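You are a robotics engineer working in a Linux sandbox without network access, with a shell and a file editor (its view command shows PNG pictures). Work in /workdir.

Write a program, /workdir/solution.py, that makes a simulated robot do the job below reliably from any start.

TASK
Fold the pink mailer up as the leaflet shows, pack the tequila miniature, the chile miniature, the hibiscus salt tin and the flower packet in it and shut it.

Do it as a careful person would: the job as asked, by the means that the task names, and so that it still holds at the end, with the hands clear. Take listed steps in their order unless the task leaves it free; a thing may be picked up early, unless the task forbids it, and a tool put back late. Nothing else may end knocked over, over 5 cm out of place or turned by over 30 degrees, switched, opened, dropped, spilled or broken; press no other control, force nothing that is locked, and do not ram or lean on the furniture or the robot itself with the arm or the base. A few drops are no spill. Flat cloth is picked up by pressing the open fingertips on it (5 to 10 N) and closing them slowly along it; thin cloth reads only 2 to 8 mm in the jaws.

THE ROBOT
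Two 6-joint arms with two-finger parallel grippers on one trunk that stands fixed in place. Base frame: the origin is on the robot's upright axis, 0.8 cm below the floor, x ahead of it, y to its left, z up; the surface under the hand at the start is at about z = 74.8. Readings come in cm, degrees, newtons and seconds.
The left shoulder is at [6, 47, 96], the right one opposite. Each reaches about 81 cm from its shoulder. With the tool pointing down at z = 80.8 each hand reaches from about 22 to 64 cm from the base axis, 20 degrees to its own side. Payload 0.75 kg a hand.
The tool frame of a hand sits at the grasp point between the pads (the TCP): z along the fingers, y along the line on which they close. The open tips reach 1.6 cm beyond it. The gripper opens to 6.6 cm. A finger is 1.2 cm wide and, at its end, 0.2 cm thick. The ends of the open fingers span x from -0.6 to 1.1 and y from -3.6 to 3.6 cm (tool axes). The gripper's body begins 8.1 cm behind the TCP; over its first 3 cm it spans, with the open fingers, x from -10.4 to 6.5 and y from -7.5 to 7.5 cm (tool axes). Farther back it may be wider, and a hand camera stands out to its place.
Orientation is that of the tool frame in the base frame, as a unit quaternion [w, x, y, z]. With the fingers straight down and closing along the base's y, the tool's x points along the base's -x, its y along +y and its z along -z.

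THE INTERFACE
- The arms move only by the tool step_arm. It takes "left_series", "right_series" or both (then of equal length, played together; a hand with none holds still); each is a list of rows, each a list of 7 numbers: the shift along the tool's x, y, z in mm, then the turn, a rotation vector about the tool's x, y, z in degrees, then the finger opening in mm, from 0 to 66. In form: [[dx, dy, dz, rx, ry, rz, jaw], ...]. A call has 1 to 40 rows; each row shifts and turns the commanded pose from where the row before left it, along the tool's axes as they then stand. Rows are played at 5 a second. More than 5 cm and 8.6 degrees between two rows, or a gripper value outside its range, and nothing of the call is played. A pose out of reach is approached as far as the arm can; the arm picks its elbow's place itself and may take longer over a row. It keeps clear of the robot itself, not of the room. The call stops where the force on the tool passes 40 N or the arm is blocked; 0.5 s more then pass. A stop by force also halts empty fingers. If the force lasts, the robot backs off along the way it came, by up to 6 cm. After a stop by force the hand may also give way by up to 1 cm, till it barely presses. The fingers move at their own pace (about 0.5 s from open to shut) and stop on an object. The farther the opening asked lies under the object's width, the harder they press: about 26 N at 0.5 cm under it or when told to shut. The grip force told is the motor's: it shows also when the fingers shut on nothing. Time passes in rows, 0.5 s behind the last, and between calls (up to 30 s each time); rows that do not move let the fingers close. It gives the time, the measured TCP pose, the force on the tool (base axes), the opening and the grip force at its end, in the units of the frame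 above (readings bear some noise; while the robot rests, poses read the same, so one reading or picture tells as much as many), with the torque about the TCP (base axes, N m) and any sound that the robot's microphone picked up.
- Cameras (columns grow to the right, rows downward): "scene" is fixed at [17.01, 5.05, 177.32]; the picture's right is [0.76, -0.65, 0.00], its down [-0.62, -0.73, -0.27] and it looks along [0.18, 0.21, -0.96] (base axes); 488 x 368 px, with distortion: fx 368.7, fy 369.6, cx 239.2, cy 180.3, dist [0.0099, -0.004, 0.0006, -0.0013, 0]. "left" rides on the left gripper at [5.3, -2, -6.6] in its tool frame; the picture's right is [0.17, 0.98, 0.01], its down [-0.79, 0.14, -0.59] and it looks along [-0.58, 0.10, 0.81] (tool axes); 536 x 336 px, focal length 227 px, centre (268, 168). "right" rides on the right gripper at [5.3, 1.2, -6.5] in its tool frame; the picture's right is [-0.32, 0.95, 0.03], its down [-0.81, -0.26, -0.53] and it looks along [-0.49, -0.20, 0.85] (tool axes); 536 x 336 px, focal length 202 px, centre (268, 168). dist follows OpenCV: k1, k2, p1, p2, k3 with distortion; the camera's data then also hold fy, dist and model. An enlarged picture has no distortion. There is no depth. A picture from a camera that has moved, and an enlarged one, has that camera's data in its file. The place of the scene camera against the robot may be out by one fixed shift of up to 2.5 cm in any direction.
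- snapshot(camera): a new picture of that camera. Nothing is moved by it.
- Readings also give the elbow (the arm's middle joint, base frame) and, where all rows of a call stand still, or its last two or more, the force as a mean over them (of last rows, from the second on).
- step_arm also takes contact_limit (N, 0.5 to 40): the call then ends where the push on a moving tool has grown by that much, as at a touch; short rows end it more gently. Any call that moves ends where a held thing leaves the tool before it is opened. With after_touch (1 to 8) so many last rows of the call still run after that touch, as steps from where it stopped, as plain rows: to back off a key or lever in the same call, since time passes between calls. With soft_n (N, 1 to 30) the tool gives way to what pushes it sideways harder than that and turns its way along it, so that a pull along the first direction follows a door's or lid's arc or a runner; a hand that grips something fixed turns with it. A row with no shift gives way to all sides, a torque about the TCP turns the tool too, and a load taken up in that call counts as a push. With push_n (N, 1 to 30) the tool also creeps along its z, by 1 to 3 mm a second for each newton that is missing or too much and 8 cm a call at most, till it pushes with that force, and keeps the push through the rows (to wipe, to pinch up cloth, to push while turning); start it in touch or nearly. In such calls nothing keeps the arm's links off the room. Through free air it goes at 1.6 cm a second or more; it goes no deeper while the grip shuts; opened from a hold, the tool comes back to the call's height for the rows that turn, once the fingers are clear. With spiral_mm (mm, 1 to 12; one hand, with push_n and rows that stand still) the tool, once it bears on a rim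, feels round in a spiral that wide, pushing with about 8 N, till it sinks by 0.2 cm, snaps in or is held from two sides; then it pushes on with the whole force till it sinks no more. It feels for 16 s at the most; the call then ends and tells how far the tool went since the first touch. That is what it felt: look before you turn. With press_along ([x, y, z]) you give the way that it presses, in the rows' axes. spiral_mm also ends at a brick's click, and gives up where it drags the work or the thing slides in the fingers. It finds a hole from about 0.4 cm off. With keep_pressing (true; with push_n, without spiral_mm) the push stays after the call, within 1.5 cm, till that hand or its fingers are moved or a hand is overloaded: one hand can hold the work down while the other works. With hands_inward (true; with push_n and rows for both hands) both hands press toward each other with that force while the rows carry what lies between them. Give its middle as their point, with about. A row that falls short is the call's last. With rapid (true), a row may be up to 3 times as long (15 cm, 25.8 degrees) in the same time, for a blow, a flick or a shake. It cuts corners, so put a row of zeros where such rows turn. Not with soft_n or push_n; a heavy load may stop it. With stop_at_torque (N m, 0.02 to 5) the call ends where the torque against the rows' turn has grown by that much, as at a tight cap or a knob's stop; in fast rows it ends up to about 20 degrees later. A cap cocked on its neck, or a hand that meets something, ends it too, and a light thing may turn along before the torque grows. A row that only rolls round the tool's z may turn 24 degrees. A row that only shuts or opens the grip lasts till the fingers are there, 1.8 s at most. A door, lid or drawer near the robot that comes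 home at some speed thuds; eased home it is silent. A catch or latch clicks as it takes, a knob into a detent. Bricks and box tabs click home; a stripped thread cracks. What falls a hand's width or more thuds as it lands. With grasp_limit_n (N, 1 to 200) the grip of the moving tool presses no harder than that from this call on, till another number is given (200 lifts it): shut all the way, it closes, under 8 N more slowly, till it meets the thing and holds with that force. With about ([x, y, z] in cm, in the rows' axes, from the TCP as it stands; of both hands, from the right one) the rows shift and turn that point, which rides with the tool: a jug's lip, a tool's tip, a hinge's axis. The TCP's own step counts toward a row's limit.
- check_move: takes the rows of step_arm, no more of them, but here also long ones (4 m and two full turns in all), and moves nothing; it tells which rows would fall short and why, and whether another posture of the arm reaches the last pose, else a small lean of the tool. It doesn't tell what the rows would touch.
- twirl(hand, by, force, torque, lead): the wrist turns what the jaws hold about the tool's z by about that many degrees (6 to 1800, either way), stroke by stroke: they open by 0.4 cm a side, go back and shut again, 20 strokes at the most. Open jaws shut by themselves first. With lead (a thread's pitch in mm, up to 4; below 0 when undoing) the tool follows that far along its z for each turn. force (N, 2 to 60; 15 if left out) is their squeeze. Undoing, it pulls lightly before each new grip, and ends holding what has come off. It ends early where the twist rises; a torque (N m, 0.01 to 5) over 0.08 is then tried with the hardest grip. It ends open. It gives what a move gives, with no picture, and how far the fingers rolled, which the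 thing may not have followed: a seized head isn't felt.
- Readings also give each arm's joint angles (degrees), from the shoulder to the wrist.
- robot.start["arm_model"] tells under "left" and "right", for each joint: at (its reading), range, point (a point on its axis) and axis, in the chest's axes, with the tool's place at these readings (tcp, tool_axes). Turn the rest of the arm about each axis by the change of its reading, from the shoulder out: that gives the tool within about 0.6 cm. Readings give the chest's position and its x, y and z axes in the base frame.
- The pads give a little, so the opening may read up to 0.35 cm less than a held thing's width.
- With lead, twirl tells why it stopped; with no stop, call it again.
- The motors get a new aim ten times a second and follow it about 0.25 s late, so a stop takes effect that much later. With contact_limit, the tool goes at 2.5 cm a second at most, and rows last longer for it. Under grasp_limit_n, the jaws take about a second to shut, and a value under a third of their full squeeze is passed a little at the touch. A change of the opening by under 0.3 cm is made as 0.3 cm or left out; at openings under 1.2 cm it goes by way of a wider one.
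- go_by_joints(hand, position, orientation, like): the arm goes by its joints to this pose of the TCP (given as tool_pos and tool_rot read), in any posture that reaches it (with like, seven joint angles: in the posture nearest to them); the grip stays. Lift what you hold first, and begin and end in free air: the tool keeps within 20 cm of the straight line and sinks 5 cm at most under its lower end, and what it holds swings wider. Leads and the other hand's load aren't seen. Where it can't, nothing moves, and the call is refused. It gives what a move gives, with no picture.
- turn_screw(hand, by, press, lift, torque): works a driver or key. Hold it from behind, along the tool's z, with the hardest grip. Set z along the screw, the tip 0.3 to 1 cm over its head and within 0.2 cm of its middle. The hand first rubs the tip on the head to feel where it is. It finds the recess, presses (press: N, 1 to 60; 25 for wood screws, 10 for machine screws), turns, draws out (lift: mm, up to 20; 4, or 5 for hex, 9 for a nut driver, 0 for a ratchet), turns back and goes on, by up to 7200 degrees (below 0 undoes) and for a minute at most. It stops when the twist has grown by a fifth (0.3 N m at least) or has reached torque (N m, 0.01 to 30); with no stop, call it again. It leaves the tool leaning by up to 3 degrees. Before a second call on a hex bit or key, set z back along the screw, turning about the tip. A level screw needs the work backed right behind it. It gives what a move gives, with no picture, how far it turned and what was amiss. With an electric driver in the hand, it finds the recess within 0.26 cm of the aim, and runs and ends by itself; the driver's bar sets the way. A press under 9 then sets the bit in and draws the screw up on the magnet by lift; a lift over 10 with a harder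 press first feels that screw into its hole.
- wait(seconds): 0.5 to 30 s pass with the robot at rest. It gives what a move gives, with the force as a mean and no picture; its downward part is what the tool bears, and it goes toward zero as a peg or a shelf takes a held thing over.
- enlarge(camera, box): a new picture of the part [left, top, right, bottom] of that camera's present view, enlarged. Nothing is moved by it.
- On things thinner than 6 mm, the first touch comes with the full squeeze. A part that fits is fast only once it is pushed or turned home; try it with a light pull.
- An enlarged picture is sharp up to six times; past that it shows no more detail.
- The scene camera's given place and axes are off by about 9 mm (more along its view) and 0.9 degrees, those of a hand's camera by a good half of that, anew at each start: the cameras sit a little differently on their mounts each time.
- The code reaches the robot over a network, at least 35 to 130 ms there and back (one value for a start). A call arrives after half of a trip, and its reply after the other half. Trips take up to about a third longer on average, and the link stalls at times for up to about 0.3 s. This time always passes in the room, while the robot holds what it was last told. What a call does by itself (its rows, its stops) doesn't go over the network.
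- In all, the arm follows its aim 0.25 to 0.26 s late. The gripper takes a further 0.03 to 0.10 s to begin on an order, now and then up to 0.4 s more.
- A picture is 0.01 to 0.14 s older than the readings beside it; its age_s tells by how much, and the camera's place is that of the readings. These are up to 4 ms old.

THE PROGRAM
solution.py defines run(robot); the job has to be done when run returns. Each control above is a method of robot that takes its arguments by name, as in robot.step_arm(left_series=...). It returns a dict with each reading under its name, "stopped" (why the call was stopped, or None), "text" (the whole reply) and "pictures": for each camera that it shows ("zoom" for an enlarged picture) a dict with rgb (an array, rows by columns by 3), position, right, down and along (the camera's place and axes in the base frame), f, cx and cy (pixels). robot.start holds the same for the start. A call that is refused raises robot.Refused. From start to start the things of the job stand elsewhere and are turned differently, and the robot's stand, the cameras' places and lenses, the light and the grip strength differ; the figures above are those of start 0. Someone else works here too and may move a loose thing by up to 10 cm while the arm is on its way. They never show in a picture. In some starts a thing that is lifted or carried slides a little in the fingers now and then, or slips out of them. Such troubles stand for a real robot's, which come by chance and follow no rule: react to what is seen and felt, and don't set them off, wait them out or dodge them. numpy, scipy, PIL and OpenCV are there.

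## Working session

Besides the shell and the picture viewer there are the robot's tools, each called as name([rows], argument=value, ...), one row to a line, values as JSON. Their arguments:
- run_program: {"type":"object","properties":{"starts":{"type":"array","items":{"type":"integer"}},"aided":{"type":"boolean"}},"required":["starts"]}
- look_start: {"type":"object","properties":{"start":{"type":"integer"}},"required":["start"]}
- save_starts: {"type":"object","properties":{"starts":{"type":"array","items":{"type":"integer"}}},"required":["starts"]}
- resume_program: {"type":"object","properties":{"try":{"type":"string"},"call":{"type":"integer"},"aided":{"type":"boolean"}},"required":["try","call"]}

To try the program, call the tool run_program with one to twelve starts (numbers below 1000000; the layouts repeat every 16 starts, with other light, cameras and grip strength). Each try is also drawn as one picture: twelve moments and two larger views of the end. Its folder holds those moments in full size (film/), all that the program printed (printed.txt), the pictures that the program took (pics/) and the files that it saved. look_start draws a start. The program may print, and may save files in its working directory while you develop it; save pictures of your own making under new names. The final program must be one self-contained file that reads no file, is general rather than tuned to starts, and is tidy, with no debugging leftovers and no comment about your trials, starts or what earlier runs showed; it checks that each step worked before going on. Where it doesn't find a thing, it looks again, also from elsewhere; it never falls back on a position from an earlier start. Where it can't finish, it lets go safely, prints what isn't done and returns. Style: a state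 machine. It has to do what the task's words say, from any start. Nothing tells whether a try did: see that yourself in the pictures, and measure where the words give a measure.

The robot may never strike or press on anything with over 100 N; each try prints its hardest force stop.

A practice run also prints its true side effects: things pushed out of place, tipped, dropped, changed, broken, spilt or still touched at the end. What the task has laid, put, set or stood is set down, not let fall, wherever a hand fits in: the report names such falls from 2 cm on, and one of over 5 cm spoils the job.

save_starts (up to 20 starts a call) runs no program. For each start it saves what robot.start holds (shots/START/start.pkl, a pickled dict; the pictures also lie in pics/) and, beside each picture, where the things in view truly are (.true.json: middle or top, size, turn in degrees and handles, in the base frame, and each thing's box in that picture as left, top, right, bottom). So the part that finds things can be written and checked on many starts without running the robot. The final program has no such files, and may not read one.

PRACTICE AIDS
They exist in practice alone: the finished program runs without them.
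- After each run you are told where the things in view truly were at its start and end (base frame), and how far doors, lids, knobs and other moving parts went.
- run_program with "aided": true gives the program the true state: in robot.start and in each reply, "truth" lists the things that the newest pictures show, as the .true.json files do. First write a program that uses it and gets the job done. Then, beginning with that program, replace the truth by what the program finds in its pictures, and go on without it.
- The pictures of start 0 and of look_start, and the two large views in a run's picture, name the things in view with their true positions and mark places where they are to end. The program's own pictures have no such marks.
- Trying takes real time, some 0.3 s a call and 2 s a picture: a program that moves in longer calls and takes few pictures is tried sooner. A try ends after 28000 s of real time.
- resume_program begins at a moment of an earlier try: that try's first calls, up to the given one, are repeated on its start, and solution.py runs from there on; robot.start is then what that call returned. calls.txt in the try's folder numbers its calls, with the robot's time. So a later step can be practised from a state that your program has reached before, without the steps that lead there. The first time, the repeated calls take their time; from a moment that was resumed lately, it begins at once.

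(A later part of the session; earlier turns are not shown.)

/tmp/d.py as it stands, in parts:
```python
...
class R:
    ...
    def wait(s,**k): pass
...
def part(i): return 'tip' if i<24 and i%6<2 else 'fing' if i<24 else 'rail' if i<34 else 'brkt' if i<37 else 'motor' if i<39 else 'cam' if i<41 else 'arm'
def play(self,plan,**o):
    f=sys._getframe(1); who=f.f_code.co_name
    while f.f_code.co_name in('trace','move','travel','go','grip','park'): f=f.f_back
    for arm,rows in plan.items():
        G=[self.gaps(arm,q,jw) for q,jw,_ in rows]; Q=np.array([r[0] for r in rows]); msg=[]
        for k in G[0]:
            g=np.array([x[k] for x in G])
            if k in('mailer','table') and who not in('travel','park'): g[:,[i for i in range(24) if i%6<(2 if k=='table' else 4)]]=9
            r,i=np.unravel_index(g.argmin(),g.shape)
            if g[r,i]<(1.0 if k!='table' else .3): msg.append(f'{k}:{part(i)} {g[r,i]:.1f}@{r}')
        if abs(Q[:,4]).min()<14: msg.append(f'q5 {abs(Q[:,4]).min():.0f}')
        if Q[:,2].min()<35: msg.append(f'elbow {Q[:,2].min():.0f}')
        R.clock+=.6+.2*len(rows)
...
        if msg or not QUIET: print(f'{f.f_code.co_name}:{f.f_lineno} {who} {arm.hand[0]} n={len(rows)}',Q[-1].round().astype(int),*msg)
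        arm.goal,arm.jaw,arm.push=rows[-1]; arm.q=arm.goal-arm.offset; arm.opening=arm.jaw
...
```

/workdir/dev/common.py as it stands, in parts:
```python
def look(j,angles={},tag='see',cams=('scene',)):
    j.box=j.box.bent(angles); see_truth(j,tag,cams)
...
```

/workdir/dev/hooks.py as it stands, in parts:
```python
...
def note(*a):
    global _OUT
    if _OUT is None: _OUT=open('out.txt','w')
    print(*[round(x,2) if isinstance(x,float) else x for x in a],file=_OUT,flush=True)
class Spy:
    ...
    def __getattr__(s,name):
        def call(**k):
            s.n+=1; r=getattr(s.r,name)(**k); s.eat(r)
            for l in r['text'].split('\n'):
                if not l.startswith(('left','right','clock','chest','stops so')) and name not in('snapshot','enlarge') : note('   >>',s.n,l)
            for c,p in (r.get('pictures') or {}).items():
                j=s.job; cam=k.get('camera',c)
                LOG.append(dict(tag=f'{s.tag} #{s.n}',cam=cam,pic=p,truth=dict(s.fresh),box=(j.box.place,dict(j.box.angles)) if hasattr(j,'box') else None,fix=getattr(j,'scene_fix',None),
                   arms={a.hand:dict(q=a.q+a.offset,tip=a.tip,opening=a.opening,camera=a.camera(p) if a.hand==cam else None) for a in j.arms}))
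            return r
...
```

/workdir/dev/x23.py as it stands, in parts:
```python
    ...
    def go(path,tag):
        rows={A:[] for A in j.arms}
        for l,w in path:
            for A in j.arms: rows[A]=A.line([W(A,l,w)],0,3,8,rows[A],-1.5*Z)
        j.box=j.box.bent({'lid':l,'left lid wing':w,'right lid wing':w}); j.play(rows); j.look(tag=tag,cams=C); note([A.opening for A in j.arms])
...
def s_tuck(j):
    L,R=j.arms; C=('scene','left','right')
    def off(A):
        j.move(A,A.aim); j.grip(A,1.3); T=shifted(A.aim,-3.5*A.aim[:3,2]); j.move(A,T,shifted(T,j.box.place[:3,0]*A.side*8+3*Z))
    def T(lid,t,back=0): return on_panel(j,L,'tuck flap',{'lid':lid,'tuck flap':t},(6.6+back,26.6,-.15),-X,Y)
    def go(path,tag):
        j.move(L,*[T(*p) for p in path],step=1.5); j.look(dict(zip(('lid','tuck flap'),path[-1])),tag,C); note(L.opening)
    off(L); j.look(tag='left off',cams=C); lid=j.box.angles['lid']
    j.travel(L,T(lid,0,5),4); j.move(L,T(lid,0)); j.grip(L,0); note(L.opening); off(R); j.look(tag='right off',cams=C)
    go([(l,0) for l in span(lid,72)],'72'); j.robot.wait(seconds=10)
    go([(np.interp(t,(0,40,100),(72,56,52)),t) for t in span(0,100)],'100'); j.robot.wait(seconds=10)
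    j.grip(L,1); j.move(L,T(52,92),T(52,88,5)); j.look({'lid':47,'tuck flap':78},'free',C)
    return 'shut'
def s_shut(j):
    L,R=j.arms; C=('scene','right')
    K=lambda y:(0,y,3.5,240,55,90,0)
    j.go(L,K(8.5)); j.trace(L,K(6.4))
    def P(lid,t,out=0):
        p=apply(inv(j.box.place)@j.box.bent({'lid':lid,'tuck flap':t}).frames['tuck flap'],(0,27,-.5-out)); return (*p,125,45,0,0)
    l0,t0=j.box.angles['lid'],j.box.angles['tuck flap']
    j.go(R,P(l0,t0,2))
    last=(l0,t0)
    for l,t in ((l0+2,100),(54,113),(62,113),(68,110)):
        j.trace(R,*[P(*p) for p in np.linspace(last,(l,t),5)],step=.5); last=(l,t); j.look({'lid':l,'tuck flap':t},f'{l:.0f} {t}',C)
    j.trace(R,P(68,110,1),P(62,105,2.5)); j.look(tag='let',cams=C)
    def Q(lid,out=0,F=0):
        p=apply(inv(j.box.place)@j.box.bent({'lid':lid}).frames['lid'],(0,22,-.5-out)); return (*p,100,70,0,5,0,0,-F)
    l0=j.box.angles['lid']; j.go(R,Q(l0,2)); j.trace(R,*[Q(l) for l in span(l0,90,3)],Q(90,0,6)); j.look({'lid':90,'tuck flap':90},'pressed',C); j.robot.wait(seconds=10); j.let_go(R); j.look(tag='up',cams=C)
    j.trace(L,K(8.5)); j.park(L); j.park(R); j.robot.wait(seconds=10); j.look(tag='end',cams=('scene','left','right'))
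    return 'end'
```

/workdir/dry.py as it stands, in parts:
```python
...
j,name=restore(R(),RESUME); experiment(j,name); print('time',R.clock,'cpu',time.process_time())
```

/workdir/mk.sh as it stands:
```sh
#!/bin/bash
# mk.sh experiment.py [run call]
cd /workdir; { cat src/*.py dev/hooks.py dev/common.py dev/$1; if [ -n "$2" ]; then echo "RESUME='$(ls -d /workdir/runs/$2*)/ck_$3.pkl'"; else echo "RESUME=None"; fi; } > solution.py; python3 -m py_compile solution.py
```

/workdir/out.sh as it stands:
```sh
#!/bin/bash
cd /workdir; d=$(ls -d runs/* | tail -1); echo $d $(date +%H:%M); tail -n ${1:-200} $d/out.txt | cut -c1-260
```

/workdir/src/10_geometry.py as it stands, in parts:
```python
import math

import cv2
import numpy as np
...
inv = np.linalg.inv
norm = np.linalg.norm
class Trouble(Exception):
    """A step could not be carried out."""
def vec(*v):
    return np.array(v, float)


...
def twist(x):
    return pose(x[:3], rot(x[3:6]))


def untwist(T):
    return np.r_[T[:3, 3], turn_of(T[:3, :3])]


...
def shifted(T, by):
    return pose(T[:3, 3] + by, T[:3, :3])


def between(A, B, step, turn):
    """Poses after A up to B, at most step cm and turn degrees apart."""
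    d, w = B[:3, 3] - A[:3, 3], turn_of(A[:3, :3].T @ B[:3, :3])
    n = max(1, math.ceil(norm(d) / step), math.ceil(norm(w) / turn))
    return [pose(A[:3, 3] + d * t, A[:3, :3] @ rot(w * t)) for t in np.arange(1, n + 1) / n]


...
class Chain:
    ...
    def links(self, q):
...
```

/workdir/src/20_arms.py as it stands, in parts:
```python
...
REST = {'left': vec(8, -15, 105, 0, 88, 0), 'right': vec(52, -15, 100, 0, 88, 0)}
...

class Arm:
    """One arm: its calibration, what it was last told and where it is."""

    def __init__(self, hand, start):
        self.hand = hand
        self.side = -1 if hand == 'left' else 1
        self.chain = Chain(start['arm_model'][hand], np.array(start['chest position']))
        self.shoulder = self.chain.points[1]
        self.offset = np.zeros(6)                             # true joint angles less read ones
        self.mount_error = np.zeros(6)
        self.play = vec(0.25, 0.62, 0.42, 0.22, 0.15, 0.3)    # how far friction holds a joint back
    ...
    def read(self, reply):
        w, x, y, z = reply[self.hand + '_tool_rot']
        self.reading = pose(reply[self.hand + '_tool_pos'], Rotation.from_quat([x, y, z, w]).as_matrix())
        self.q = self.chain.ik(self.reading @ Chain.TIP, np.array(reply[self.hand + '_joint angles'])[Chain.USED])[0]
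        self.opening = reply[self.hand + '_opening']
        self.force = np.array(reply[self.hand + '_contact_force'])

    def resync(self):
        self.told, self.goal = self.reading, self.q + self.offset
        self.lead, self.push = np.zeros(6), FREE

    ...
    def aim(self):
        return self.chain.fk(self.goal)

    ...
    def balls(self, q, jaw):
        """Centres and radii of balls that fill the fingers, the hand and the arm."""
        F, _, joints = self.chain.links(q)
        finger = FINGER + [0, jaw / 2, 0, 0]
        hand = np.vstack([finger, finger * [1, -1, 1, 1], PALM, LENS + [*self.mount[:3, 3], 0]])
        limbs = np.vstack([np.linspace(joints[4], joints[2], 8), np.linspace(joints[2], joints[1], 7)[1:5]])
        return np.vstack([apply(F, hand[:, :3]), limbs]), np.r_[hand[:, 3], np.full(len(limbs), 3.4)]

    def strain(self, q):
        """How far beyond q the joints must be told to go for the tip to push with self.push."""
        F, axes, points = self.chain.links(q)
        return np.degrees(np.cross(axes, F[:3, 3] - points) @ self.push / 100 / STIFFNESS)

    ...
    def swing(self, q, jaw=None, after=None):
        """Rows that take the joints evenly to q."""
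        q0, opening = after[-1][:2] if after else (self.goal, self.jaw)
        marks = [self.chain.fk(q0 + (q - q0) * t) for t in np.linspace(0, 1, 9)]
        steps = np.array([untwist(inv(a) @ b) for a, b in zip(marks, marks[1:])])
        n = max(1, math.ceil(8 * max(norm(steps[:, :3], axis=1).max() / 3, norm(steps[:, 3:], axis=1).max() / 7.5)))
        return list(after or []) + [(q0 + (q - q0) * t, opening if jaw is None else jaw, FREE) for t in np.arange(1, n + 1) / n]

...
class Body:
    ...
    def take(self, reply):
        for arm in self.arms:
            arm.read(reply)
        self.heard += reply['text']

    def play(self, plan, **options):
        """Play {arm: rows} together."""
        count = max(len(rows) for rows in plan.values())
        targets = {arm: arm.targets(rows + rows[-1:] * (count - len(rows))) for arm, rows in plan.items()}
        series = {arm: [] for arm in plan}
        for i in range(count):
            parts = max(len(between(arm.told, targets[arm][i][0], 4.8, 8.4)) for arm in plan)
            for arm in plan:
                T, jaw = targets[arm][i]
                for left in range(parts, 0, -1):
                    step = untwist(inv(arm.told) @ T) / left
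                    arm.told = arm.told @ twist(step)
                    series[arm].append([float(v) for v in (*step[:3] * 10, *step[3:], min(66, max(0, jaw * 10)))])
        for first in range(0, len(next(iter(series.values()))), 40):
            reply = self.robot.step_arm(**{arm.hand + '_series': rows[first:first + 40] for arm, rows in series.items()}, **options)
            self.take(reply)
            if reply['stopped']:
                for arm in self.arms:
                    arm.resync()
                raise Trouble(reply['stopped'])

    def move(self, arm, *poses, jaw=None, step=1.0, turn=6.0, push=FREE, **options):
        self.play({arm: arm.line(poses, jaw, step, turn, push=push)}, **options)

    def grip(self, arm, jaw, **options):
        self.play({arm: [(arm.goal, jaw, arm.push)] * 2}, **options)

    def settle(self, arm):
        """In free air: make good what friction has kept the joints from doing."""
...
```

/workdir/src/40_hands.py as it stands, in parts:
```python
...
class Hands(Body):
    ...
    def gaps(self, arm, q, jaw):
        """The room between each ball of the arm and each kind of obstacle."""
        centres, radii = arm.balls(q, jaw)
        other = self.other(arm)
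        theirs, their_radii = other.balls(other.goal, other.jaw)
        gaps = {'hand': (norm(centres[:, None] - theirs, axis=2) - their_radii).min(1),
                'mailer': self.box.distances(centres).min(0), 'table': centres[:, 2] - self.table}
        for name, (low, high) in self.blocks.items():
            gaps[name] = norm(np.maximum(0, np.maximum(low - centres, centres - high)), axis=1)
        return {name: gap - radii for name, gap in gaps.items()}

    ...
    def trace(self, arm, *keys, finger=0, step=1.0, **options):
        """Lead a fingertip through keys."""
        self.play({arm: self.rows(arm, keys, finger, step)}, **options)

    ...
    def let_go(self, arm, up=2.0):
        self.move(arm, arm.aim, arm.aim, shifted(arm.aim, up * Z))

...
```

View /workdir/runs/054_start9/film.png

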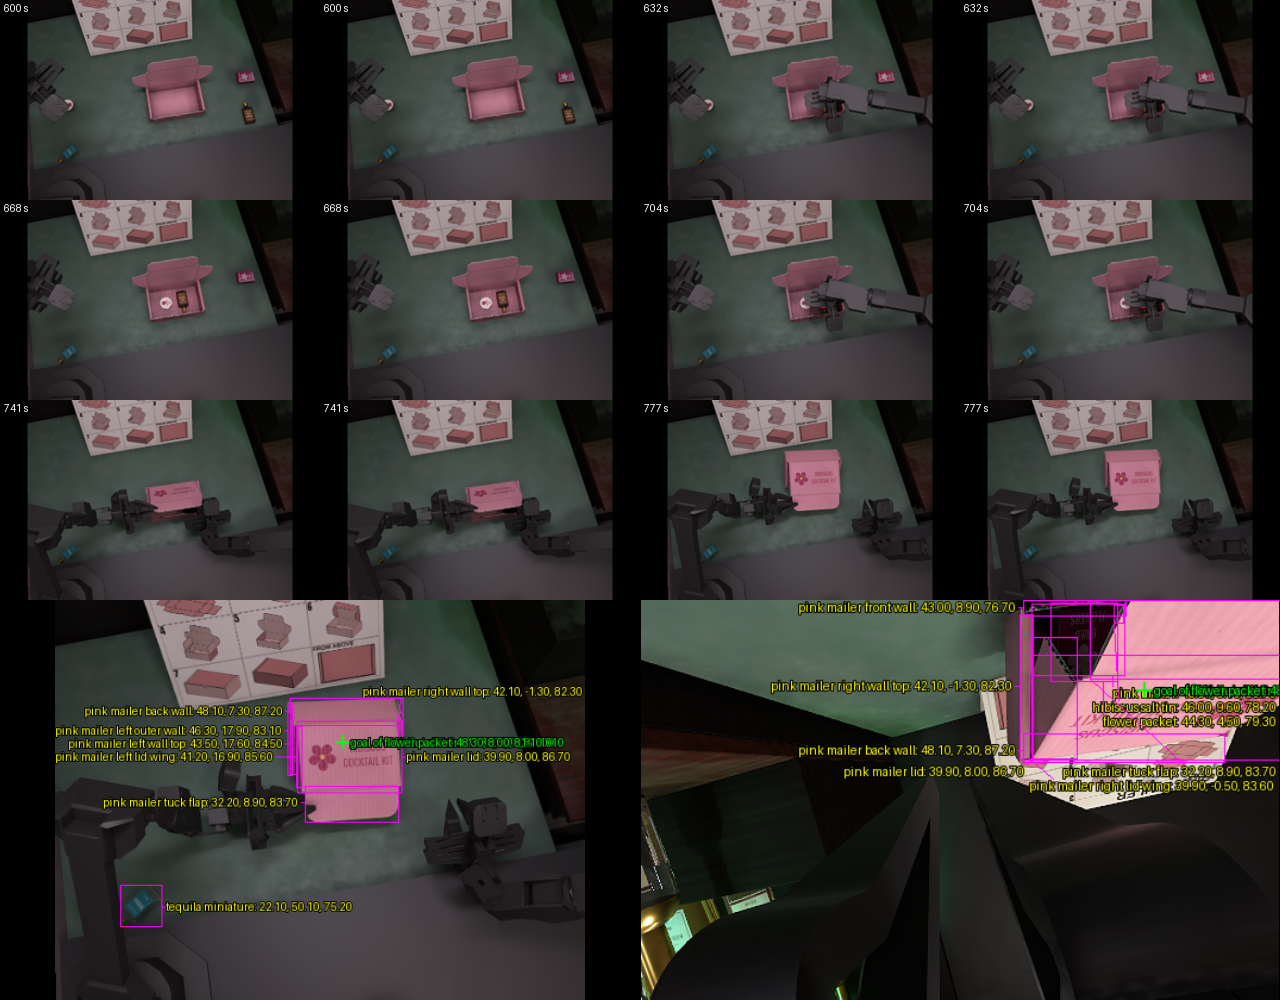

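```bash
cd /workdir; python3 - <<'E'
s=open('dry.py').read()
s=s.replace("        R.clock+=.6+.2*len(rows)","""        R.clock+=.6+.2*len(rows)
        if who=='travel' and len(rows)==34:
            for q in Q[::2]:
                c,r=arm.balls(q,4); P=arm.chain.links(q)[2]; up=np.linspace(P[1],P[2],20); d=norm(c[:41,None]-up,axis=2).min(1)-r[:41]
                print(q.round(),d.min().round(1),part(d.argmin()),{k:round(g.min(),1) for k,g in self.gaps(arm,q,4).items()})""")
open('/tmp/d.py','w').write(s)
E
python3 /tmp/d.py -q | sed -n 4,21p | sed 's/np.float64//g'; python3 - <<'E'
import pickle,numpy as np
np.set_printoptions(precision=1,suppress=True,linewidth=200)
for m in pickle.load(open('/workdir/runs/054_start9/mot.pkl','rb')):
    l=m[0]
    if 449<=l['n']<=457: print(l['n'],l['q'],l['cmd'],l['force'],m[1]['q'])
E
sed -n 449,458p runs/054_start9/calls.txt; cat runs/054_start9/printed.txt | head
```

```text
[ 70.   4. 145. -83.  57. 138.] 19.6 motor {'hand': (11.1), 'mailer': (5.2), 'table': (13.4), 'trunk': (5.6)}
[ 62.   1. 140. -72.  62. 120.] 19.9 rail {'hand': (13.5), 'mailer': (5.1), 'table': (15.7), 'trunk': (9.4)}
[ 54.  -1. 134. -61.  66. 101.] 20.1 rail {'hand': (17.0), 'mailer': (6.6), 'table': (17.2), 'trunk': (12.6)}
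[ 45.  -4. 129. -50.  70.  83.] 20.6 rail {'hand': (20.6), 'mailer': (10.2), 'table': (18.5), 'trunk': (15.5)}
[ 37.  -6. 124. -39.  74.  65.] 21.4 rail {'hand': (24.0), 'mailer': (13.7), 'table': (20.1), 'trunk': (18.4)}
[ 29.  -9. 118. -28.  78.  46.] 22.5 rail {'hand': (27.4), 'mailer': (17.0), 'table': (22.2), 'trunk': (19.3)}
[ 20. -11. 113. -17.  82.  28.] 23.3 cam {'hand': (31.3), 'mailer': (20.6), 'table': (25.0), 'trunk': (19.3)}
[ 12. -14. 108.  -6.  86.   9.] 23.1 cam {'hand': (35.4), 'mailer': (23.0), 'table': (28.7), 'trunk': (19.3)}
[  8. -13. 107.   6.  88.  -2.] 22.6 cam {'hand': (34.6), 'mailer': (22.9), 'table': (28.5), 'trunk': (19.3)}
[  9.  -8. 111.  17.  88.  -6.] 21.9 cam {'hand': (29.5), 'mailer': (18.9), 'table': (24.6), 'trunk': (19.3)}
[  9.  -3. 115.  28.  88. -10.] 21.4 cam {'hand': (25.2), 'mailer': (14.5), 'table': (21.9), 'trunk': (17.6)}
[ 10.   2. 119.  39.  88. -14.] 21.2 cam {'hand': (21.5), 'mailer': (10.9), 'table': (20.1), 'trunk': (15.1)}
[ 10.   7. 123.  51.  88. -18.] 21.0 cam {'hand': (18.7), 'mailer': (9.5), 'table': (19.0), 'trunk': (13.4)}
[ 11.  12. 127.  62.  88. -22.] 20.9 cam {'hand': (16.5), 'mailer': (7.5), 'table': (16.8), 'trunk': (12.5)}
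[ 11.  16. 130.  73.  88. -26.] 20.8 cam {'hand': (14.9), 'mailer': (6.2), 'table': (14.3), 'trunk': (11.7)}
[ 12.  21. 134.  84.  88. -30.] 20.9 cam {'hand': (13.8), 'mailer': (4.6), 'table': (11.5), 'trunk': (9.5)}
[ 12.  26. 138.  95.  88. -34.] 20.9 cam {'hand': (13.1), 'mailer': (3.8), 'table': (8.2), 'trunk': (7.6)}
off:898 move r n=13 [ 82  26 110 -72  64 130] trunk:cam 0.9@1
449 [ 74.1  23.4 130.6 -93.4  57.1 145.9] [ 74.3  24.2 130.6 -93.   57.  146.6] [-0.4 -2.   3.5] [ 78.9  43.3  87.  -65.8  65.3 119.9]
450 [ 74.1  23.5 130.5 -93.3  57.2 145.8] [ 74.3  24.2 130.6 -93.   57.  146.6] [ 1.  -2.   2.4] [ 78.9  43.4  86.9 -65.7  65.4 119.8]
451 [ 75.2   4.1 148.1 -90.8  57.8 144.1] [ 74.9   4.2 148.4 -91.   57.3 144.3] [-0.3 -5.9 -4.2] [ 78.9  43.4  86.9 -65.7  65.4 119.8]
455 [ 17.1  23.7 139.5  87.6  89.2 -30.6] [ 12.2  28.7 140.7  98.4  90.3 -39.9] [ 3.1 -1.6  3.5] [ 78.9  43.4  87.  -66.   65.2 119.9]
456 [ 12.7  27.8 140.1  98.1  89.8 -39. ] [ 12.2  28.7 140.7  98.4  90.3 -39.9] [ 1.3 -0.2  3.3] [ 78.9  43.4  87.  -66.   65.2 119.9]
457 [ 22.9  28.5 138.  108.2  87.1 -37.9] [ 23.2  29.4 137.5 108.7  87.3 -38. ] [-3.6  0.8  3.7] [ 78.9  43.4  87.  -66.   65.2 119.9]
449 723.6 s step_arm
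450 724.7 s step_arm
451 727.9 s step_arm
452 728.0 s enlarge
453 728.0 s snapshot
454 728.1 s snapshot
455 736.9 s step_arm
456 737.9 s step_arm
457 739.5 s step_arm
458 740.6 s step_arm
```

```bash
cd /workdir && cat > dev/x24.py <<'E'
def s_tuck(j):
    L,R=j.arms
    A=L; j.move(A,A.aim); j.grip(A,1.3); T=shifted(A.aim,-3.5*A.aim[:3,2]); j.move(A,T,shifted(T,j.box.place[:3,0]*A.side*8+3*Z)); note('off',L.q); j.robot.wait(seconds=3); note('waited')
    q0=L.goal; q1=REST['left']; q2=vec(12,28,140,101,88,-36)
    for a,b in ((q0,q1),(q1,q2)):
        for t in np.linspace(0,1,6)[1:]:
            j.play({L:L.swing(a+(b-a)*t,4)}); note(j.robot.n,L.q)
    j.robot.wait(seconds=3)
    return 'x'
E
sed -i "s/'chest','stops so'/'chest','stops so','hardest'/" dev/hooks.py; ./mk.sh x24.py 054 448
```

```text
(no output)
```

resume_program(try="054_start9", call=448, aided=true)

```text
start 9: the program ran to its end; ended at 748 s after 15 calls; force stops 0; side effects: kit box right dust is still touched; picture: runs/055_start9/film.png
truly, at the start (base frame, cm): pink mailer middle [31.8, 16.8, 74.4], turned -39.0 degrees; tequila miniature middle [22.1, 50.1, 75.2], turned 34.0 degrees; pink mailer inside top [32.1, 17.1, 74.5], turned -39.0 degrees; chile miniature middle [27.6, -9.7, 75.2], turned -47.0 degrees; hibiscus salt tin middle [40.2, 48.9, 75.1], turned 177.0 degrees; flower packet middle [42.7, -13.9, 75.2], turned -4.0 degrees; pink mailer front wall middle [26.2, 9.8, 74.4], turned to 0.0 degrees (shut 90.0, open 0.0); pink mailer right front ear middle [35.7, 2.3, 74.4], turned to -0.0 degrees (shut 90.0, open 0.0); pink mailer right outer wall middle [41.9, 8.7, 74.4], turned to -0.0 degrees (shut 90.0, open 0.0); pink mailer right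 wall top middle [44.5, 6.6, 74.4], turned to 0.0 degrees (shut 90.0, open 0.0); pink mailer left front ear middle [16.8, 17.5, 74.4], turned to -0.0 degrees (shut 90.0, open 0.0); pink mailer right inner wall middle [47.1, 4.5, 74.4], turned to 0.0 degrees (shut 90.0, open 0.0); pink mailer left lid wing middle [34.5, 37.5, 74.4], turned to 0.0 degrees (shut 90.0, open 0.0); pink mailer left back ear middle [27.9, 31.2, 74.4], turned to 0.0 degrees (shut 90.0, open 0.0); pink mailer left outer wall middle [21.8, 24.8, 74.4], turned to -0.0 degrees (shut 90.0, open 0.0); pink mailer back wall middle [37.4, 23.7, 74.4], turned to -0.0 degrees (shut 90.0, open 0.0)
truly, at the end (base frame, cm): pink mailer middle [34.2, 8.9, 74.4], turned -91.0 degrees; tequila miniature middle [22.1, 50.1, 75.2], turned 34.0 degrees; pink mailer inside top [34.6, 8.9, 74.5], turned -91.0 degrees; chile miniature middle [34.2, 5.8, 75.5], turned 89.0 degrees; hibiscus salt tin middle [34.5, 12.2, 75.4], turned -2.0 degrees; flower packet middle [33.9, 5.7, 77.4], turned -91.0 degrees; pink mailer right lid wing middle [33.9, 0.2, 82.8], turned to 89.3 degrees (shut 90.0, open 0.0); pink mailer right wall top middle [34.0, -0.6, 80.5], turned to 81.9 degrees (shut 90.0, open 0.0); pink mailer right inner wall middle [34.0, -0.2, 77.6], turned to 97.4 degrees (shut 90.0, open 0.0); pink mailer right outer wall middle [34.0, -0.9, 77.4], turned to 89.6 degrees (shut 90.0, open 0.0); pink mailer lid middle [35.7, 8.9, 84.4], turned to 46.1 degrees (shut 90.0, open 0.0); pink mailer left lid wing middle [34.4, 17.7, 82.8], turned to 87.8 degrees (shut 90.0, open 0.0); pink mailer tuck flap middle [29.6, 9.0, 90.1], turned to -1.2 degrees (shut 90.0, open 0.0); pink mailer front wall middle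 [28.3, 9.1, 77.4], turned to 89.4 degrees (shut 90.0, open 0.0); pink mailer left wall top middle [34.4, 18.4, 80.5], turned to 80.7 degrees (shut 90.0, open 0.0); pink mailer back wall middle [40.0, 8.8, 77.4], turned to 91.3 degrees (shut 90.0, open 0.0)
truly, parts that move: pink mailer front wall turns from 90 (shut) to 0 (open) degrees: 0 at the start, 0 to 89.4 on the way, 89.4 at the end; pink mailer right front ear turns from 90 (shut) to 0 (open) degrees: -0 at the start, -0 to -0 on the way, -0 at the end; pink mailer right outer wall turns from 90 (shut) to 0 (open) degrees: -0 at the start, -0 to 89.6 on the way, 89.6 at the end; pink mailer right wall top turns from 90 (shut) to 0 (open) degrees: 0 at the start, 0 to 81.9 on the way, 81.9 at the end; pink mailer left front ear turns from 90 (shut) to 0 (open) degrees: -0 at the start, -0 to 89.5 on the way, 89.5 at the end; pink mailer right inner wall turns from 90 (shut) to 0 (open) degrees: 0 at the start, 0 to 97.4 on the way, 97.4 at the end; pink mailer left lid wing turns from 90 (shut) to 0 (open) degrees: 0 at the start, -0.9 to 89.7 on the way, 87.8 at the end; pink mailer left back ear turns from 90 (shut) to 0 (open) degrees: 0 at the start, 0 to 89.5 on the way, 89.5 at the end
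```

```bash
cd /workdir && ./out.sh 26
```

```text
runs/055_start9 04:46
off [ 75.18   4.16 148.11 -90.84  57.77 144.01]
waited
453 [ 61.85  -0.   139.97 -72.92  64.37 114.31]
454 [ 48.75  -3.79 131.5  -55.3   70.73  85.53]
455 [ 35.16  -8.04 123.25 -37.52  76.88  55.79]
456 [ 21.9  -11.56 114.36 -19.79  83.58  26.61]
457 [  8.43 -15.46 105.71  -1.82  90.22  -3.43]
458 [  9.49  -7.08 112.06  18.15  90.26  -9.97]
459 [ 10.27   1.68 118.97  38.22  90.21 -17.42]
460 [ 10.98  10.03 125.8   58.2   90.38 -24.17]
461 [ 11.72  18.28 132.94  78.3   90.17 -31.21]
462 [ 12.42  26.54 139.93  98.46  89.82 -38.13]
=== x at call 463, 748s, cpu 0
```

```bash
cd /workdir && ./mk.sh x23.py 054 448; sed -i "s/who=='travel' and len(rows)==34/who=='travel' and R.clock<8/" /tmp/d.py; python3 /tmp/d.py -q | head -22 | sed 's/np.float64//g'
```

```text
off:898 move r n=13 [ 83  26 110 -71  64 130] trunk:cam 0.8@1
== shut
s_shut:919 trace r n=4 [ 80  39  86 -59  36  90] trunk:cam 0.7@1
== end
time 62.6 cpu 1.477202939
```

```bash
cd /workdir && sed -i "s/R.clock<8/R.clock<16/" /tmp/d.py; python3 /tmp/d.py -q | head -20 | sed 's/np.float64//g' | cut -c1-60; python3 - <<'E'
import pickle,numpy as np
L=pickle.load(open('/workdir/runs/054_start9/log.pkl','rb'))
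for e in L[6:10]: print(e['tag'],e['box'][0][:3,3].round(2),{k:v for k,v in e['box'][1].items() if 'lid' in k or 'tuck' in k})
E
```

```text
[ 70.   4. 145. -83.  57. 138.] 19.5 motor {'hand': (11.1), 
[ 62.   1. 140. -72.  61. 120.] 19.9 rail {'hand': (13.5), '
[ 54.  -1. 134. -61.  65. 102.] 20.1 rail {'hand': (17.0), '
[ 45.  -4. 129. -50.  70.  83.] 20.6 rail {'hand': (20.6), '
[ 37.  -6. 124. -39.  74.  65.] 21.4 rail {'hand': (24.0), '
[ 29.  -9. 118. -28.  78.  46.] 22.5 rail {'hand': (27.4), '
[ 20. -11. 113. -17.  82.  28.] 23.3 cam {'hand': (31.2), 'm
[ 12. -14. 108.  -6.  86.   9.] 23.1 cam {'hand': (35.3), 'm
[  8. -13. 107.   6.  88.  -2.] 22.6 cam {'hand': (34.6), 'm
[  9.  -8. 111.  17.  88.  -5.] 22.0 cam {'hand': (29.6), 'm
[  9.  -3. 115.  28.  88.  -9.] 21.5 cam {'hand': (25.3), 'm
[  9.   2. 118.  39.  88. -13.] 21.4 cam {'hand': (21.7), 'm
[ 10.   6. 122.  50.  88. -16.] 21.2 cam {'hand': (18.9), 'm
[ 10.  11. 126.  61.  88. -20.] 21.1 cam {'hand': (16.7), 'm
[ 11.  16. 130.  72.  88. -24.] 21.1 cam {'hand': (15.2), 'm
[ 11.  21. 134.  83.  88. -27.] 21.1 cam {'hand': (14.0), 'm
[ 12.  26. 137.  94.  88. -31.] 21.1 cam {'hand': (13.3), 'm
off:898 move r n=13 [ 83  26 110 -71  64 130] trunk:cam 0.8@
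== shut
s_shut:919 trace r n=4 [ 80  39  86 -59  36  90] trunk:cam 0
left off #452 [34.77  8.45 74.44] {'lid': 46.1, 'tuck flap': -1.2, 'left lid wing': 89.6, 'right lid wing': 89.5}
left off #453 [34.77  8.45 74.44] {'lid': 46.1, 'tuck flap': -1.2, 'left lid wing': 89.6, 'right lid wing': 89.5}
left off #454 [34.77  8.45 74.44] {'lid': 46.1, 'tuck flap': -1.2, 'left lid wing': 89.6, 'right lid wing': 89.5}
right off #462 [34.77  8.48 74.44] {'lid': 46.2, 'tuck flap': -1.2, 'left lid wing': 87.8, 'right lid wing': 89.4}
```

```bash
cd /workdir && cat > dev/x24.py <<'E'
def s_tuck(j):
    L,R=j.arms
    A=L; j.move(A,A.aim); j.grip(A,1.3); T=shifted(A.aim,-3.5*A.aim[:3,2]); j.move(A,T,shifted(T,j.box.place[:3,0]*A.side*8+3*Z)); note('off',L.q)
    q0=L.goal; q1=REST['left']; q2=vec(12,28,140,101,88,-36)
    for cut in (99,17,22,27,31):
        rows=L.swing(q2,4,L.swing(q1,4)); j.play({L:rows[:cut]}); note('cut',cut,j.robot.n,L.q+L.offset,L.goal)
        if rows[cut:]: j.play({L:rows[cut:]})
        j.play({L:L.swing(q0,4,L.swing(q1,4))}); note('back',j.robot.n)
    return 'x'
E
./mk.sh x24.py 054 448
```

```text
(no output)
```

resume_program(try="054_start9", call=448, aided=true)

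```text
start 9: the program ran to its end; ended at 804 s after 17 calls; force stops 0; side effects: kit box right dust is still touched; picture: runs/056_start9/film.png
truly, at the start (base frame, cm): pink mailer middle [31.8, 16.8, 74.4], turned -39.0 degrees; tequila miniature middle [22.1, 50.1, 75.2], turned 34.0 degrees; pink mailer inside top [32.1, 17.1, 74.5], turned -39.0 degrees; chile miniature middle [27.6, -9.7, 75.2], turned -47.0 degrees; hibiscus salt tin middle [40.2, 48.9, 75.1], turned 177.0 degrees; flower packet middle [42.7, -13.9, 75.2], turned -4.0 degrees; pink mailer front wall middle [26.2, 9.8, 74.4], turned to 0.0 degrees (shut 90.0, open 0.0); pink mailer right front ear middle [35.7, 2.3, 74.4], turned to -0.0 degrees (shut 90.0, open 0.0); pink mailer right outer wall middle [41.9, 8.7, 74.4], turned to -0.0 degrees (shut 90.0, open 0.0); pink mailer right wall top middle [44.5, 6.6, 74.4], turned to 0.0 degrees (shut 90.0, open 0.0); pink mailer left front ear middle [16.8, 17.5, 74.4], turned to -0.0 degrees (shut 90.0, open 0.0); pink mailer right inner wall middle [47.1, 4.5, 74.4], turned to 0.0 degrees (shut 90.0, open 0.0); pink mailer left lid wing middle [34.5, 37.5, 74.4], turned to 0.0 degrees (shut 90.0, open 0.0); pink mailer left back ear middle [27.9, 31.2, 74.4], turned to 0.0 degrees (shut 90.0, open 0.0); pink mailer left outer wall middle [21.8, 24.8, 74.4], turned to -0.0 degrees (shut 90.0, open 0.0); pink mailer back wall middle [37.4, 23.7, 74.4], turned to -0.0 degrees (shut 90.0, open 0.0)
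truly, at the end (base frame, cm): pink mailer middle [34.2, 9.0, 74.4], turned -91.0 degrees; tequila miniature middle [22.1, 50.1, 75.2], turned 34.0 degrees; chile miniature middle [34.2, 5.9, 75.5], turned 89.0 degrees; flower packet middle [33.8, 5.8, 77.4], turned -91.0 degrees; pink mailer right lid wing middle [33.9, 0.3, 82.8], turned to 89.1 degrees (shut 90.0, open 0.0); pink mailer right wall top middle [34.0, -0.5, 80.5], turned to 81.9 degrees (shut 90.0, open 0.0); pink mailer right inner wall middle [34.0, -0.1, 77.6], turned to 97.4 degrees (shut 90.0, open 0.0); pink mailer right outer wall middle [34.0, -0.9, 77.4], turned to 89.6 degrees (shut 90.0, open 0.0); pink mailer lid middle [35.7, 9.0, 84.4], turned to 46.0 degrees (shut 90.0, open 0.0); pink mailer tuck flap middle [29.6, 9.1, 90.1], turned to -1.1 degrees (shut 90.0, open 0.0); pink mailer front wall middle [28.3, 9.1, 77.4], turned to 89.5 degrees (shut 90.0, open 0.0); pink mailer left lid wing middle [34.3, 17.8, 82.8], turned to 87.8 degrees (shut 90.0, open 0.0); pink mailer left wall top middle [34.4, 18.5, 80.5], turned to 80.7 degrees (shut 90.0, open 0.0); pink mailer left front ear middle [31.1, 18.6, 77.3], turned to 89.5 degrees (shut 90.0, open 0.0); pink mailer back wall middle [40.0, 8.9, 77.4], turned to 91.3 degrees (shut 90.0, open 0.0); pink mailer left outer wall middle [34.4, 18.8, 77.4], turned to 89.6 degrees (shut 90.0, open 0.0)
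truly, parts that move: pink mailer front wall turns from 90 (shut) to 0 (open) degrees: 0 at the start, 0 to 89.5 on the way, 89.5 at the end; pink mailer right front ear turns from 90 (shut) to 0 (open) degrees: -0 at the start, -0 to -0 on the way, -0 at the end; pink mailer right outer wall turns from 90 (shut) to 0 (open) degrees: -0 at the start, -0 to 89.6 on the way, 89.6 at the end; pink mailer right wall top turns from 90 (shut) to 0 (open) degrees: 0 at the start, 0 to 81.9 on the way, 81.9 at the end; pink mailer left front ear turns from 90 (shut) to 0 (open) degrees: -0 at the start, -0 to 89.5 on the way, 89.5 at the end; pink mailer right inner wall turns from 90 (shut) to 0 (open) degrees: 0 at the start, 0 to 97.4 on the way, 97.4 at the end; pink mailer left lid wing turns from 90 (shut) to 0 (open) degrees: 0 at the start, 0 to 89.6 on the way, 87.8 at the end; pink mailer left back ear turns from 90 (shut) to 0 (open) degrees: 0 at the start, 0 to 0 on the way, 0 at the end
```

```bash
cd /workdir && ./out.sh 26;  python3 - <<'E'
import pickle,numpy as np,glob
np.set_printoptions(precision=1,suppress=True,linewidth=200)
for m in pickle.load(open(sorted(glob.glob('/workdir/runs/*'))[-1]+'/mot.pkl','rb'))[2:7]:
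    l=m[0]; print(l['n'],l['q'],l['cmd'],l['force'])
E
```

```text
runs/056_start9 04:50
off [ 75.21   4.16 148.12 -90.82  57.78 144.02]
cut 99 452 [ 12.    26.75 140.49 101.32  87.58 -35.55] [ 12.  28. 140. 101.  88. -36.]
back 453
cut 17 454 [  8.38 -13.54 106.87   6.08  88.45  -2.16] [  8.22 -12.61 106.94   5.61  88.    -2.  ]
back 456
cut 22 457 [  9.55  -1.41 116.21  33.94  88.58 -11.36] [  9.33  -0.67 116.67  33.67  88.   -12.  ]
back 459
cut 27 460 [ 10.8   10.09 126.16  61.81  88.34 -21.24] [ 10.44  11.28 126.39  61.72  88.   -22.  ]
back 462
cut 31 463 [ 11.62  19.49 134.2   84.41  87.85 -29.13] [ 11.33  20.83 134.17  84.17  88.   -30.  ]
back 465
=== x at call 465, 804s, cpu 1
451 [ 75.2   4.2 148.1 -90.8  57.8 144. ] [ 74.9   4.2 148.4 -91.   57.3 144.3] [-0.1 -6.1 -3.9]
452 [ 12.5  26.9 140.4  98.9  90.  -38.6] [ 12.7  28.1 140.5  99.3  90.2 -39.4] [2.3 0.2 3. ]
453 [ 74.6   3.5 148.1 -90.7  57.6 143. ] [ 75.3   4.9 148.4 -91.   57.3 144.8] [ 0.2 -2.3  3. ]
454 [  8.8 -13.4 106.8   3.7  90.8  -5.2] [  8.9 -12.5 107.4   4.   90.2  -5.4] [0.9 0.  3.8]
455 [ 12.5  27.  140.   98.9  89.9 -38.6] [ 12.7  28.1 140.5  99.3  90.2 -39.4] [3.  0.8 2.4]
```

```bash
cd /workdir && python3 - <<'E'
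s=open('src/40_hands.py').read()
s=s.replace("""                'mailer': self""","""                'own arm': np.r_[(norm(centres[:-LIMBS, None] - arm.stem(q), axis=2) - STEM).min(1), np.full(LIMBS, 99)],
                'mailer': self""")
open('src/40_hands.py','w').write(s)
s=open('src/20_arms.py').read()
s=s.replace("""

class Arm:""","""LIMBS = 12                                                  # balls along the forearm and the upper arm
STEM = vec(10, 9, 7, 6, 5.5, 5.5, 5.5, 5.5, 5.5, 5.5)       # radii of balls from the arm's foot to its elbow


class Arm:""",1).replace("1.8)])\nLIMBS","1.8)])\nLIMBS").replace("    def strain(self, q):","""    def stem(self, q):
        return np.vstack([self.shoulder - 12 * Z, self.shoulder - 7 * Z, np.linspace(self.shoulder, self.chain.links(q)[2][2], 8)])

    def strain(self, q):""")
a=s.index("    def play(self, plan, **options):"); b=s.index("    def move(self")
s=s[:a]+'''    def play(self, plan, carrying=False, **options):
        """Play {arm: rows} together."""
        count = max(len(rows) for rows in plan.values())
        targets = {arm: arm.targets(plan[arm] + plan[arm][-1:] * (count - len(plan[arm]))) if arm in plan else [(arm.told, arm.jaw)] * count
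                   for arm in self.arms}
        moving, done = list(plan), 0
        while done < count:
            series, ends = {arm: [] for arm in moving}, []
            for i in range(done, count):
                parts = max(len(between(arm.told, targets[arm][i][0], 4.8, 8.4)) for arm in moving)
                if len(ends) + parts > 40:
                    break
                ends += [i] * (parts - 1) + [i + 1]
                for arm in moving:
                    T, jaw = targets[arm][i]
                    for left in range(parts, 0, -1):
                        step = untwist(inv(arm.told) @ T) / left
                        arm.told = arm.told @ twist(step)
                        series[arm].append([float(v) for v in (*step[:3] * 10, *step[3:], min(66, max(0, jaw * 10)))])
            reply = self.robot.step_arm(**{arm.hand + '_series': rows for arm, rows in series.items()}, **options)
            self.take(reply)
            stop, done = reply['stopped'], ends[-1]
            if stop and 'left the tool' in stop and not carrying:
                moving, done = self.arms, max(0, ends[int(re.search(r'row (\\d+)', reply['text'])[1]) - 1] - 1)
                for arm in self.arms:
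                    arm.told = arm.reading
            elif stop or 'out of reach' in reply['text']:
                for arm in self.arms:
                    arm.resync()
                raise Trouble(stop or 'a pose is out of reach')

'''+s[b:]
open('src/20_arms.py','w').write(s)
s=open('src/10_geometry.py').read().replace("import math\n","import math\nimport re\n"); open('src/10_geometry.py','w').write(s)
s=open('dev/x23.py').read()
s=s.replace("off(R); j.look(tag='right off',cams=C)","""off(R); j.look(tag='right off',cams=C)
    K=lambda z,F=0:(9.5,0,z,180,50,0,6,-.15*F,0,-F)
    j.go(R,K(8)); j.trace(R,K(6.6)); j.settle(R); j.trace(R,K(6.2,3),K(6.15,7),K(6.15,14)); j.look(tag='held',cams=C)""")
s=s.replace("""    K=lambda y:(0,y,3.5,240,55,90,0)
    j.go(L,K(8.5)); j.trace(L,K(6.4))
""","""    L,R=R,L; C=('scene','left','right')
""").replace("(0,27,-.5-out)","(-3,27,-.5-out)").replace("j.trace(L,K(8.5)); j.park","j.let_go(L); j.park").replace("(*p,100,70,0,5,0,0,-F)","(*p,125,60,0,0,0,0,-F)")
open('dev/x23.py','w').write(s)
E
grep -n -A3 "^LENS" src/20_arms.py; ./mk.sh x23.py 054 448; ./dry.py -q
```

```text
15:LENS = np.array([(0, 0, -0.5, 1.4), (-0.5, 0, -3, 1.8)])
16-LIMBS = 12                                                  # balls along the forearm and the upper arm
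17-STEM = vec(10, 9, 7, 6, 5.5, 5.5, 5.5, 5.5, 5.5, 5.5)       # radii of balls from the arm's foot to its elbow
18-
off:915 move r n=13 [ 83  26 110 -71  64 130] trunk:cam 0.8@1
s_tuck:922 travel r n=30 [ 49  30 101  59  29 -88] mailer:tip 0.3@29
== shut
s_shut:937 trace l n=4 [ 75  19 124 -92  26 121] trunk:cam 0.7@1
s_shut:940 trace l n=11 [ 63  20 118 -42  19  64] mailer:fing 0.7@9
== end
time 71.19999999999999 cpu 1.6940915
```

resume_program(try="054_start9", call=448, aided=true)

```text
start 9: the program ran to its end; ended at 731 s after 7 calls; force stops 0; side effects: kit box right dust is still touched; picture: runs/057_start9/film.png
truly, at the start (base frame, cm): pink mailer middle [31.8, 16.8, 74.4], turned -39.0 degrees; tequila miniature middle [22.1, 50.1, 75.2], turned 34.0 degrees; pink mailer inside top [32.1, 17.1, 74.5], turned -39.0 degrees; chile miniature middle [27.6, -9.7, 75.2], turned -47.0 degrees; hibiscus salt tin middle [40.2, 48.9, 75.1], turned 177.0 degrees; flower packet middle [42.7, -13.9, 75.2], turned -4.0 degrees; pink mailer front wall middle [26.2, 9.8, 74.4], turned to 0.0 degrees (shut 90.0, open 0.0); pink mailer right front ear middle [35.7, 2.3, 74.4], turned to -0.0 degrees (shut 90.0, open 0.0); pink mailer right outer wall middle [41.9, 8.7, 74.4], turned to -0.0 degrees (shut 90.0, open 0.0); pink mailer right wall top middle [44.5, 6.6, 74.4], turned to 0.0 degrees (shut 90.0, open 0.0); pink mailer left front ear middle [16.8, 17.5, 74.4], turned to -0.0 degrees (shut 90.0, open 0.0); pink mailer right inner wall middle [47.1, 4.5, 74.4], turned to 0.0 degrees (shut 90.0, open 0.0); pink mailer left lid wing middle [34.5, 37.5, 74.4], turned to 0.0 degrees (shut 90.0, open 0.0); pink mailer left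 back ear middle [27.9, 31.2, 74.4], turned to 0.0 degrees (shut 90.0, open 0.0); pink mailer left outer wall middle [21.8, 24.8, 74.4], turned to -0.0 degrees (shut 90.0, open 0.0); pink mailer back wall middle [37.4, 23.7, 74.4], turned to -0.0 degrees (shut 90.0, open 0.0)
truly, at the end (base frame, cm): pink mailer middle [34.2, 8.9, 74.4], turned -91.0 degrees; tequila miniature middle [22.1, 50.1, 75.2], turned 34.0 degrees; chile miniature middle [34.2, 5.8, 75.5], turned 89.0 degrees; flower packet middle [33.9, 5.8, 77.4], turned -91.0 degrees; pink mailer right lid wing middle [33.9, 0.2, 82.8], turned to 89.2 degrees (shut 90.0, open 0.0); pink mailer right wall top middle [34.0, -0.6, 80.5], turned to 81.9 degrees (shut 90.0, open 0.0); pink mailer right inner wall middle [34.0, -0.2, 77.6], turned to 97.4 degrees (shut 90.0, open 0.0); pink mailer right outer wall middle [34.0, -0.9, 77.4], turned to 89.6 degrees (shut 90.0, open 0.0); pink mailer lid middle [35.7, 8.9, 84.4], turned to 46.1 degrees (shut 90.0, open 0.0); pink mailer tuck flap middle [29.6, 9.0, 90.1], turned to -1.2 degrees (shut 90.0, open 0.0); pink mailer front wall middle [28.3, 9.1, 77.4], turned to 89.4 degrees (shut 90.0, open 0.0); pink mailer back wall middle [40.0, 8.8, 77.5], turned to 91.3 degrees (shut 90.0, open 0.0); pink mailer left lid wing middle [34.4, 17.7, 82.8], turned to 87.8 degrees (shut 90.0, open 0.0); pink mailer left wall top middle [34.4, 18.4, 80.5], turned to 80.7 degrees (shut 90.0, open 0.0); pink mailer left inner wall middle [34.4, 18.1, 77.6], turned to 98.5 degrees (shut 90.0, open 0.0); pink mailer left outer wall middle [34.4, 18.8, 77.4], turned to 89.6 degrees (shut 90.0, open 0.0)
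truly, parts that move: pink mailer front wall turns from 90 (shut) to 0 (open) degrees: 0 at the start, 0 to 89.4 on the way, 89.4 at the end; pink mailer right front ear turns from 90 (shut) to 0 (open) degrees: -0 at the start, -0 to -0 on the way, -0 at the end; pink mailer right outer wall turns from 90 (shut) to 0 (open) degrees: -0 at the start, -0 to 89.6 on the way, 89.6 at the end; pink mailer right wall top turns from 90 (shut) to 0 (open) degrees: 0 at the start, 0 to 81.9 on the way, 81.9 at the end; pink mailer left front ear turns from 90 (shut) to 0 (open) degrees: -0 at the start, -0 to 89.5 on the way, 89.5 at the end; pink mailer right inner wall turns from 90 (shut) to 0 (open) degrees: 0 at the start, 0 to 97.4 on the way, 97.4 at the end; pink mailer left lid wing turns from 90 (shut) to 0 (open) degrees: 0 at the start, 0 to 89.6 on the way, 87.8 at the end; pink mailer left back ear turns from 90 (shut) to 0 (open) degrees: 0 at the start, 0 to 0 on the way, 0 at the end
```

```bash
cd /workdir && ./out.sh 26 | sed -E 's/ [LR](FE|BE|IW|OW|WT)=[0-9]+//g' | cut -c1-240; ./sheet.py last 'free #,68 110,let #,end #' 3 500
```

```text
runs/057_start9 04:53
[454 728s] left off: l [-16.8  -5.   13.2] e[-0.2 -0.   0.2] r [ 8.7 -1.8  8.4] e[-0.   0.1  0.2] | BW=91 FW=89 LLW=88 LID=46 RLW=89 TF=-1 | [34.2, 8.9, 74.4] -91.0 0
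   >> 455 the left upper arm leant on something, up to 24 N
   >> 455 stopped in row 11 (left hand): the arm was blocked (upper arm on something outside); the commanded pose is now the measured one
Traceback (most recent call last):
  File "solution.py", line 816, in run
    robot.job=j; experiment(j,name)
                 ~~~~~~~~~~^^^^^^^^
  File "solution.py", line 876, in experiment
    name=globals()['s_'+name](j); keep(j,name)
  File "solution.py", line 920, in s_tuck
    j.travel(L,T(lid,0,5),4); j.move(L,T(lid,0)); j.grip(L,0); note(L.opening); off(R); j.look(tag='right off',cams=C)
    ~~~~~~~~^^^^^^^^^^^^^^^^
  File "solution.py", line 637, in travel
    self.play({arm: self.route(arm, q, arm.jaw if jaw is None else jaw)})
    ~~~~~~~~~^^^^^^^^^^^^^^^^^^^^^^^^^^^^^^^^^^^^^^^^^^^^^^^^^^^^^^^^^^^^
  File "solution.py", line 290, in play
    raise Trouble(stop or 'a pose is out of reach')
<run_path>.Trouble: stopped in row 11 (left hand): the arm was blocked (upper arm on something outside); the commanded pose is now the measured one
Traceback (most recent call last):
  File "/workdir/./sheet.py", line 22, in <module>
    cv2.imwrite(sys.argv[5] if len(sys.argv)>5 else '/workdir/v/a.png',np.vstack([np.hstack(ims[r:r+cols]) for r in range(0,len(ims),cols)]))
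                                                                       ~~~~~~~~~^^^^^^^^^^^^^^^^^^^^^^^^^^^^^^^^^^^^^^^^^^^^^^^^^^^^^^^^^^^^
ValueError: need at least one array to concatenate
```

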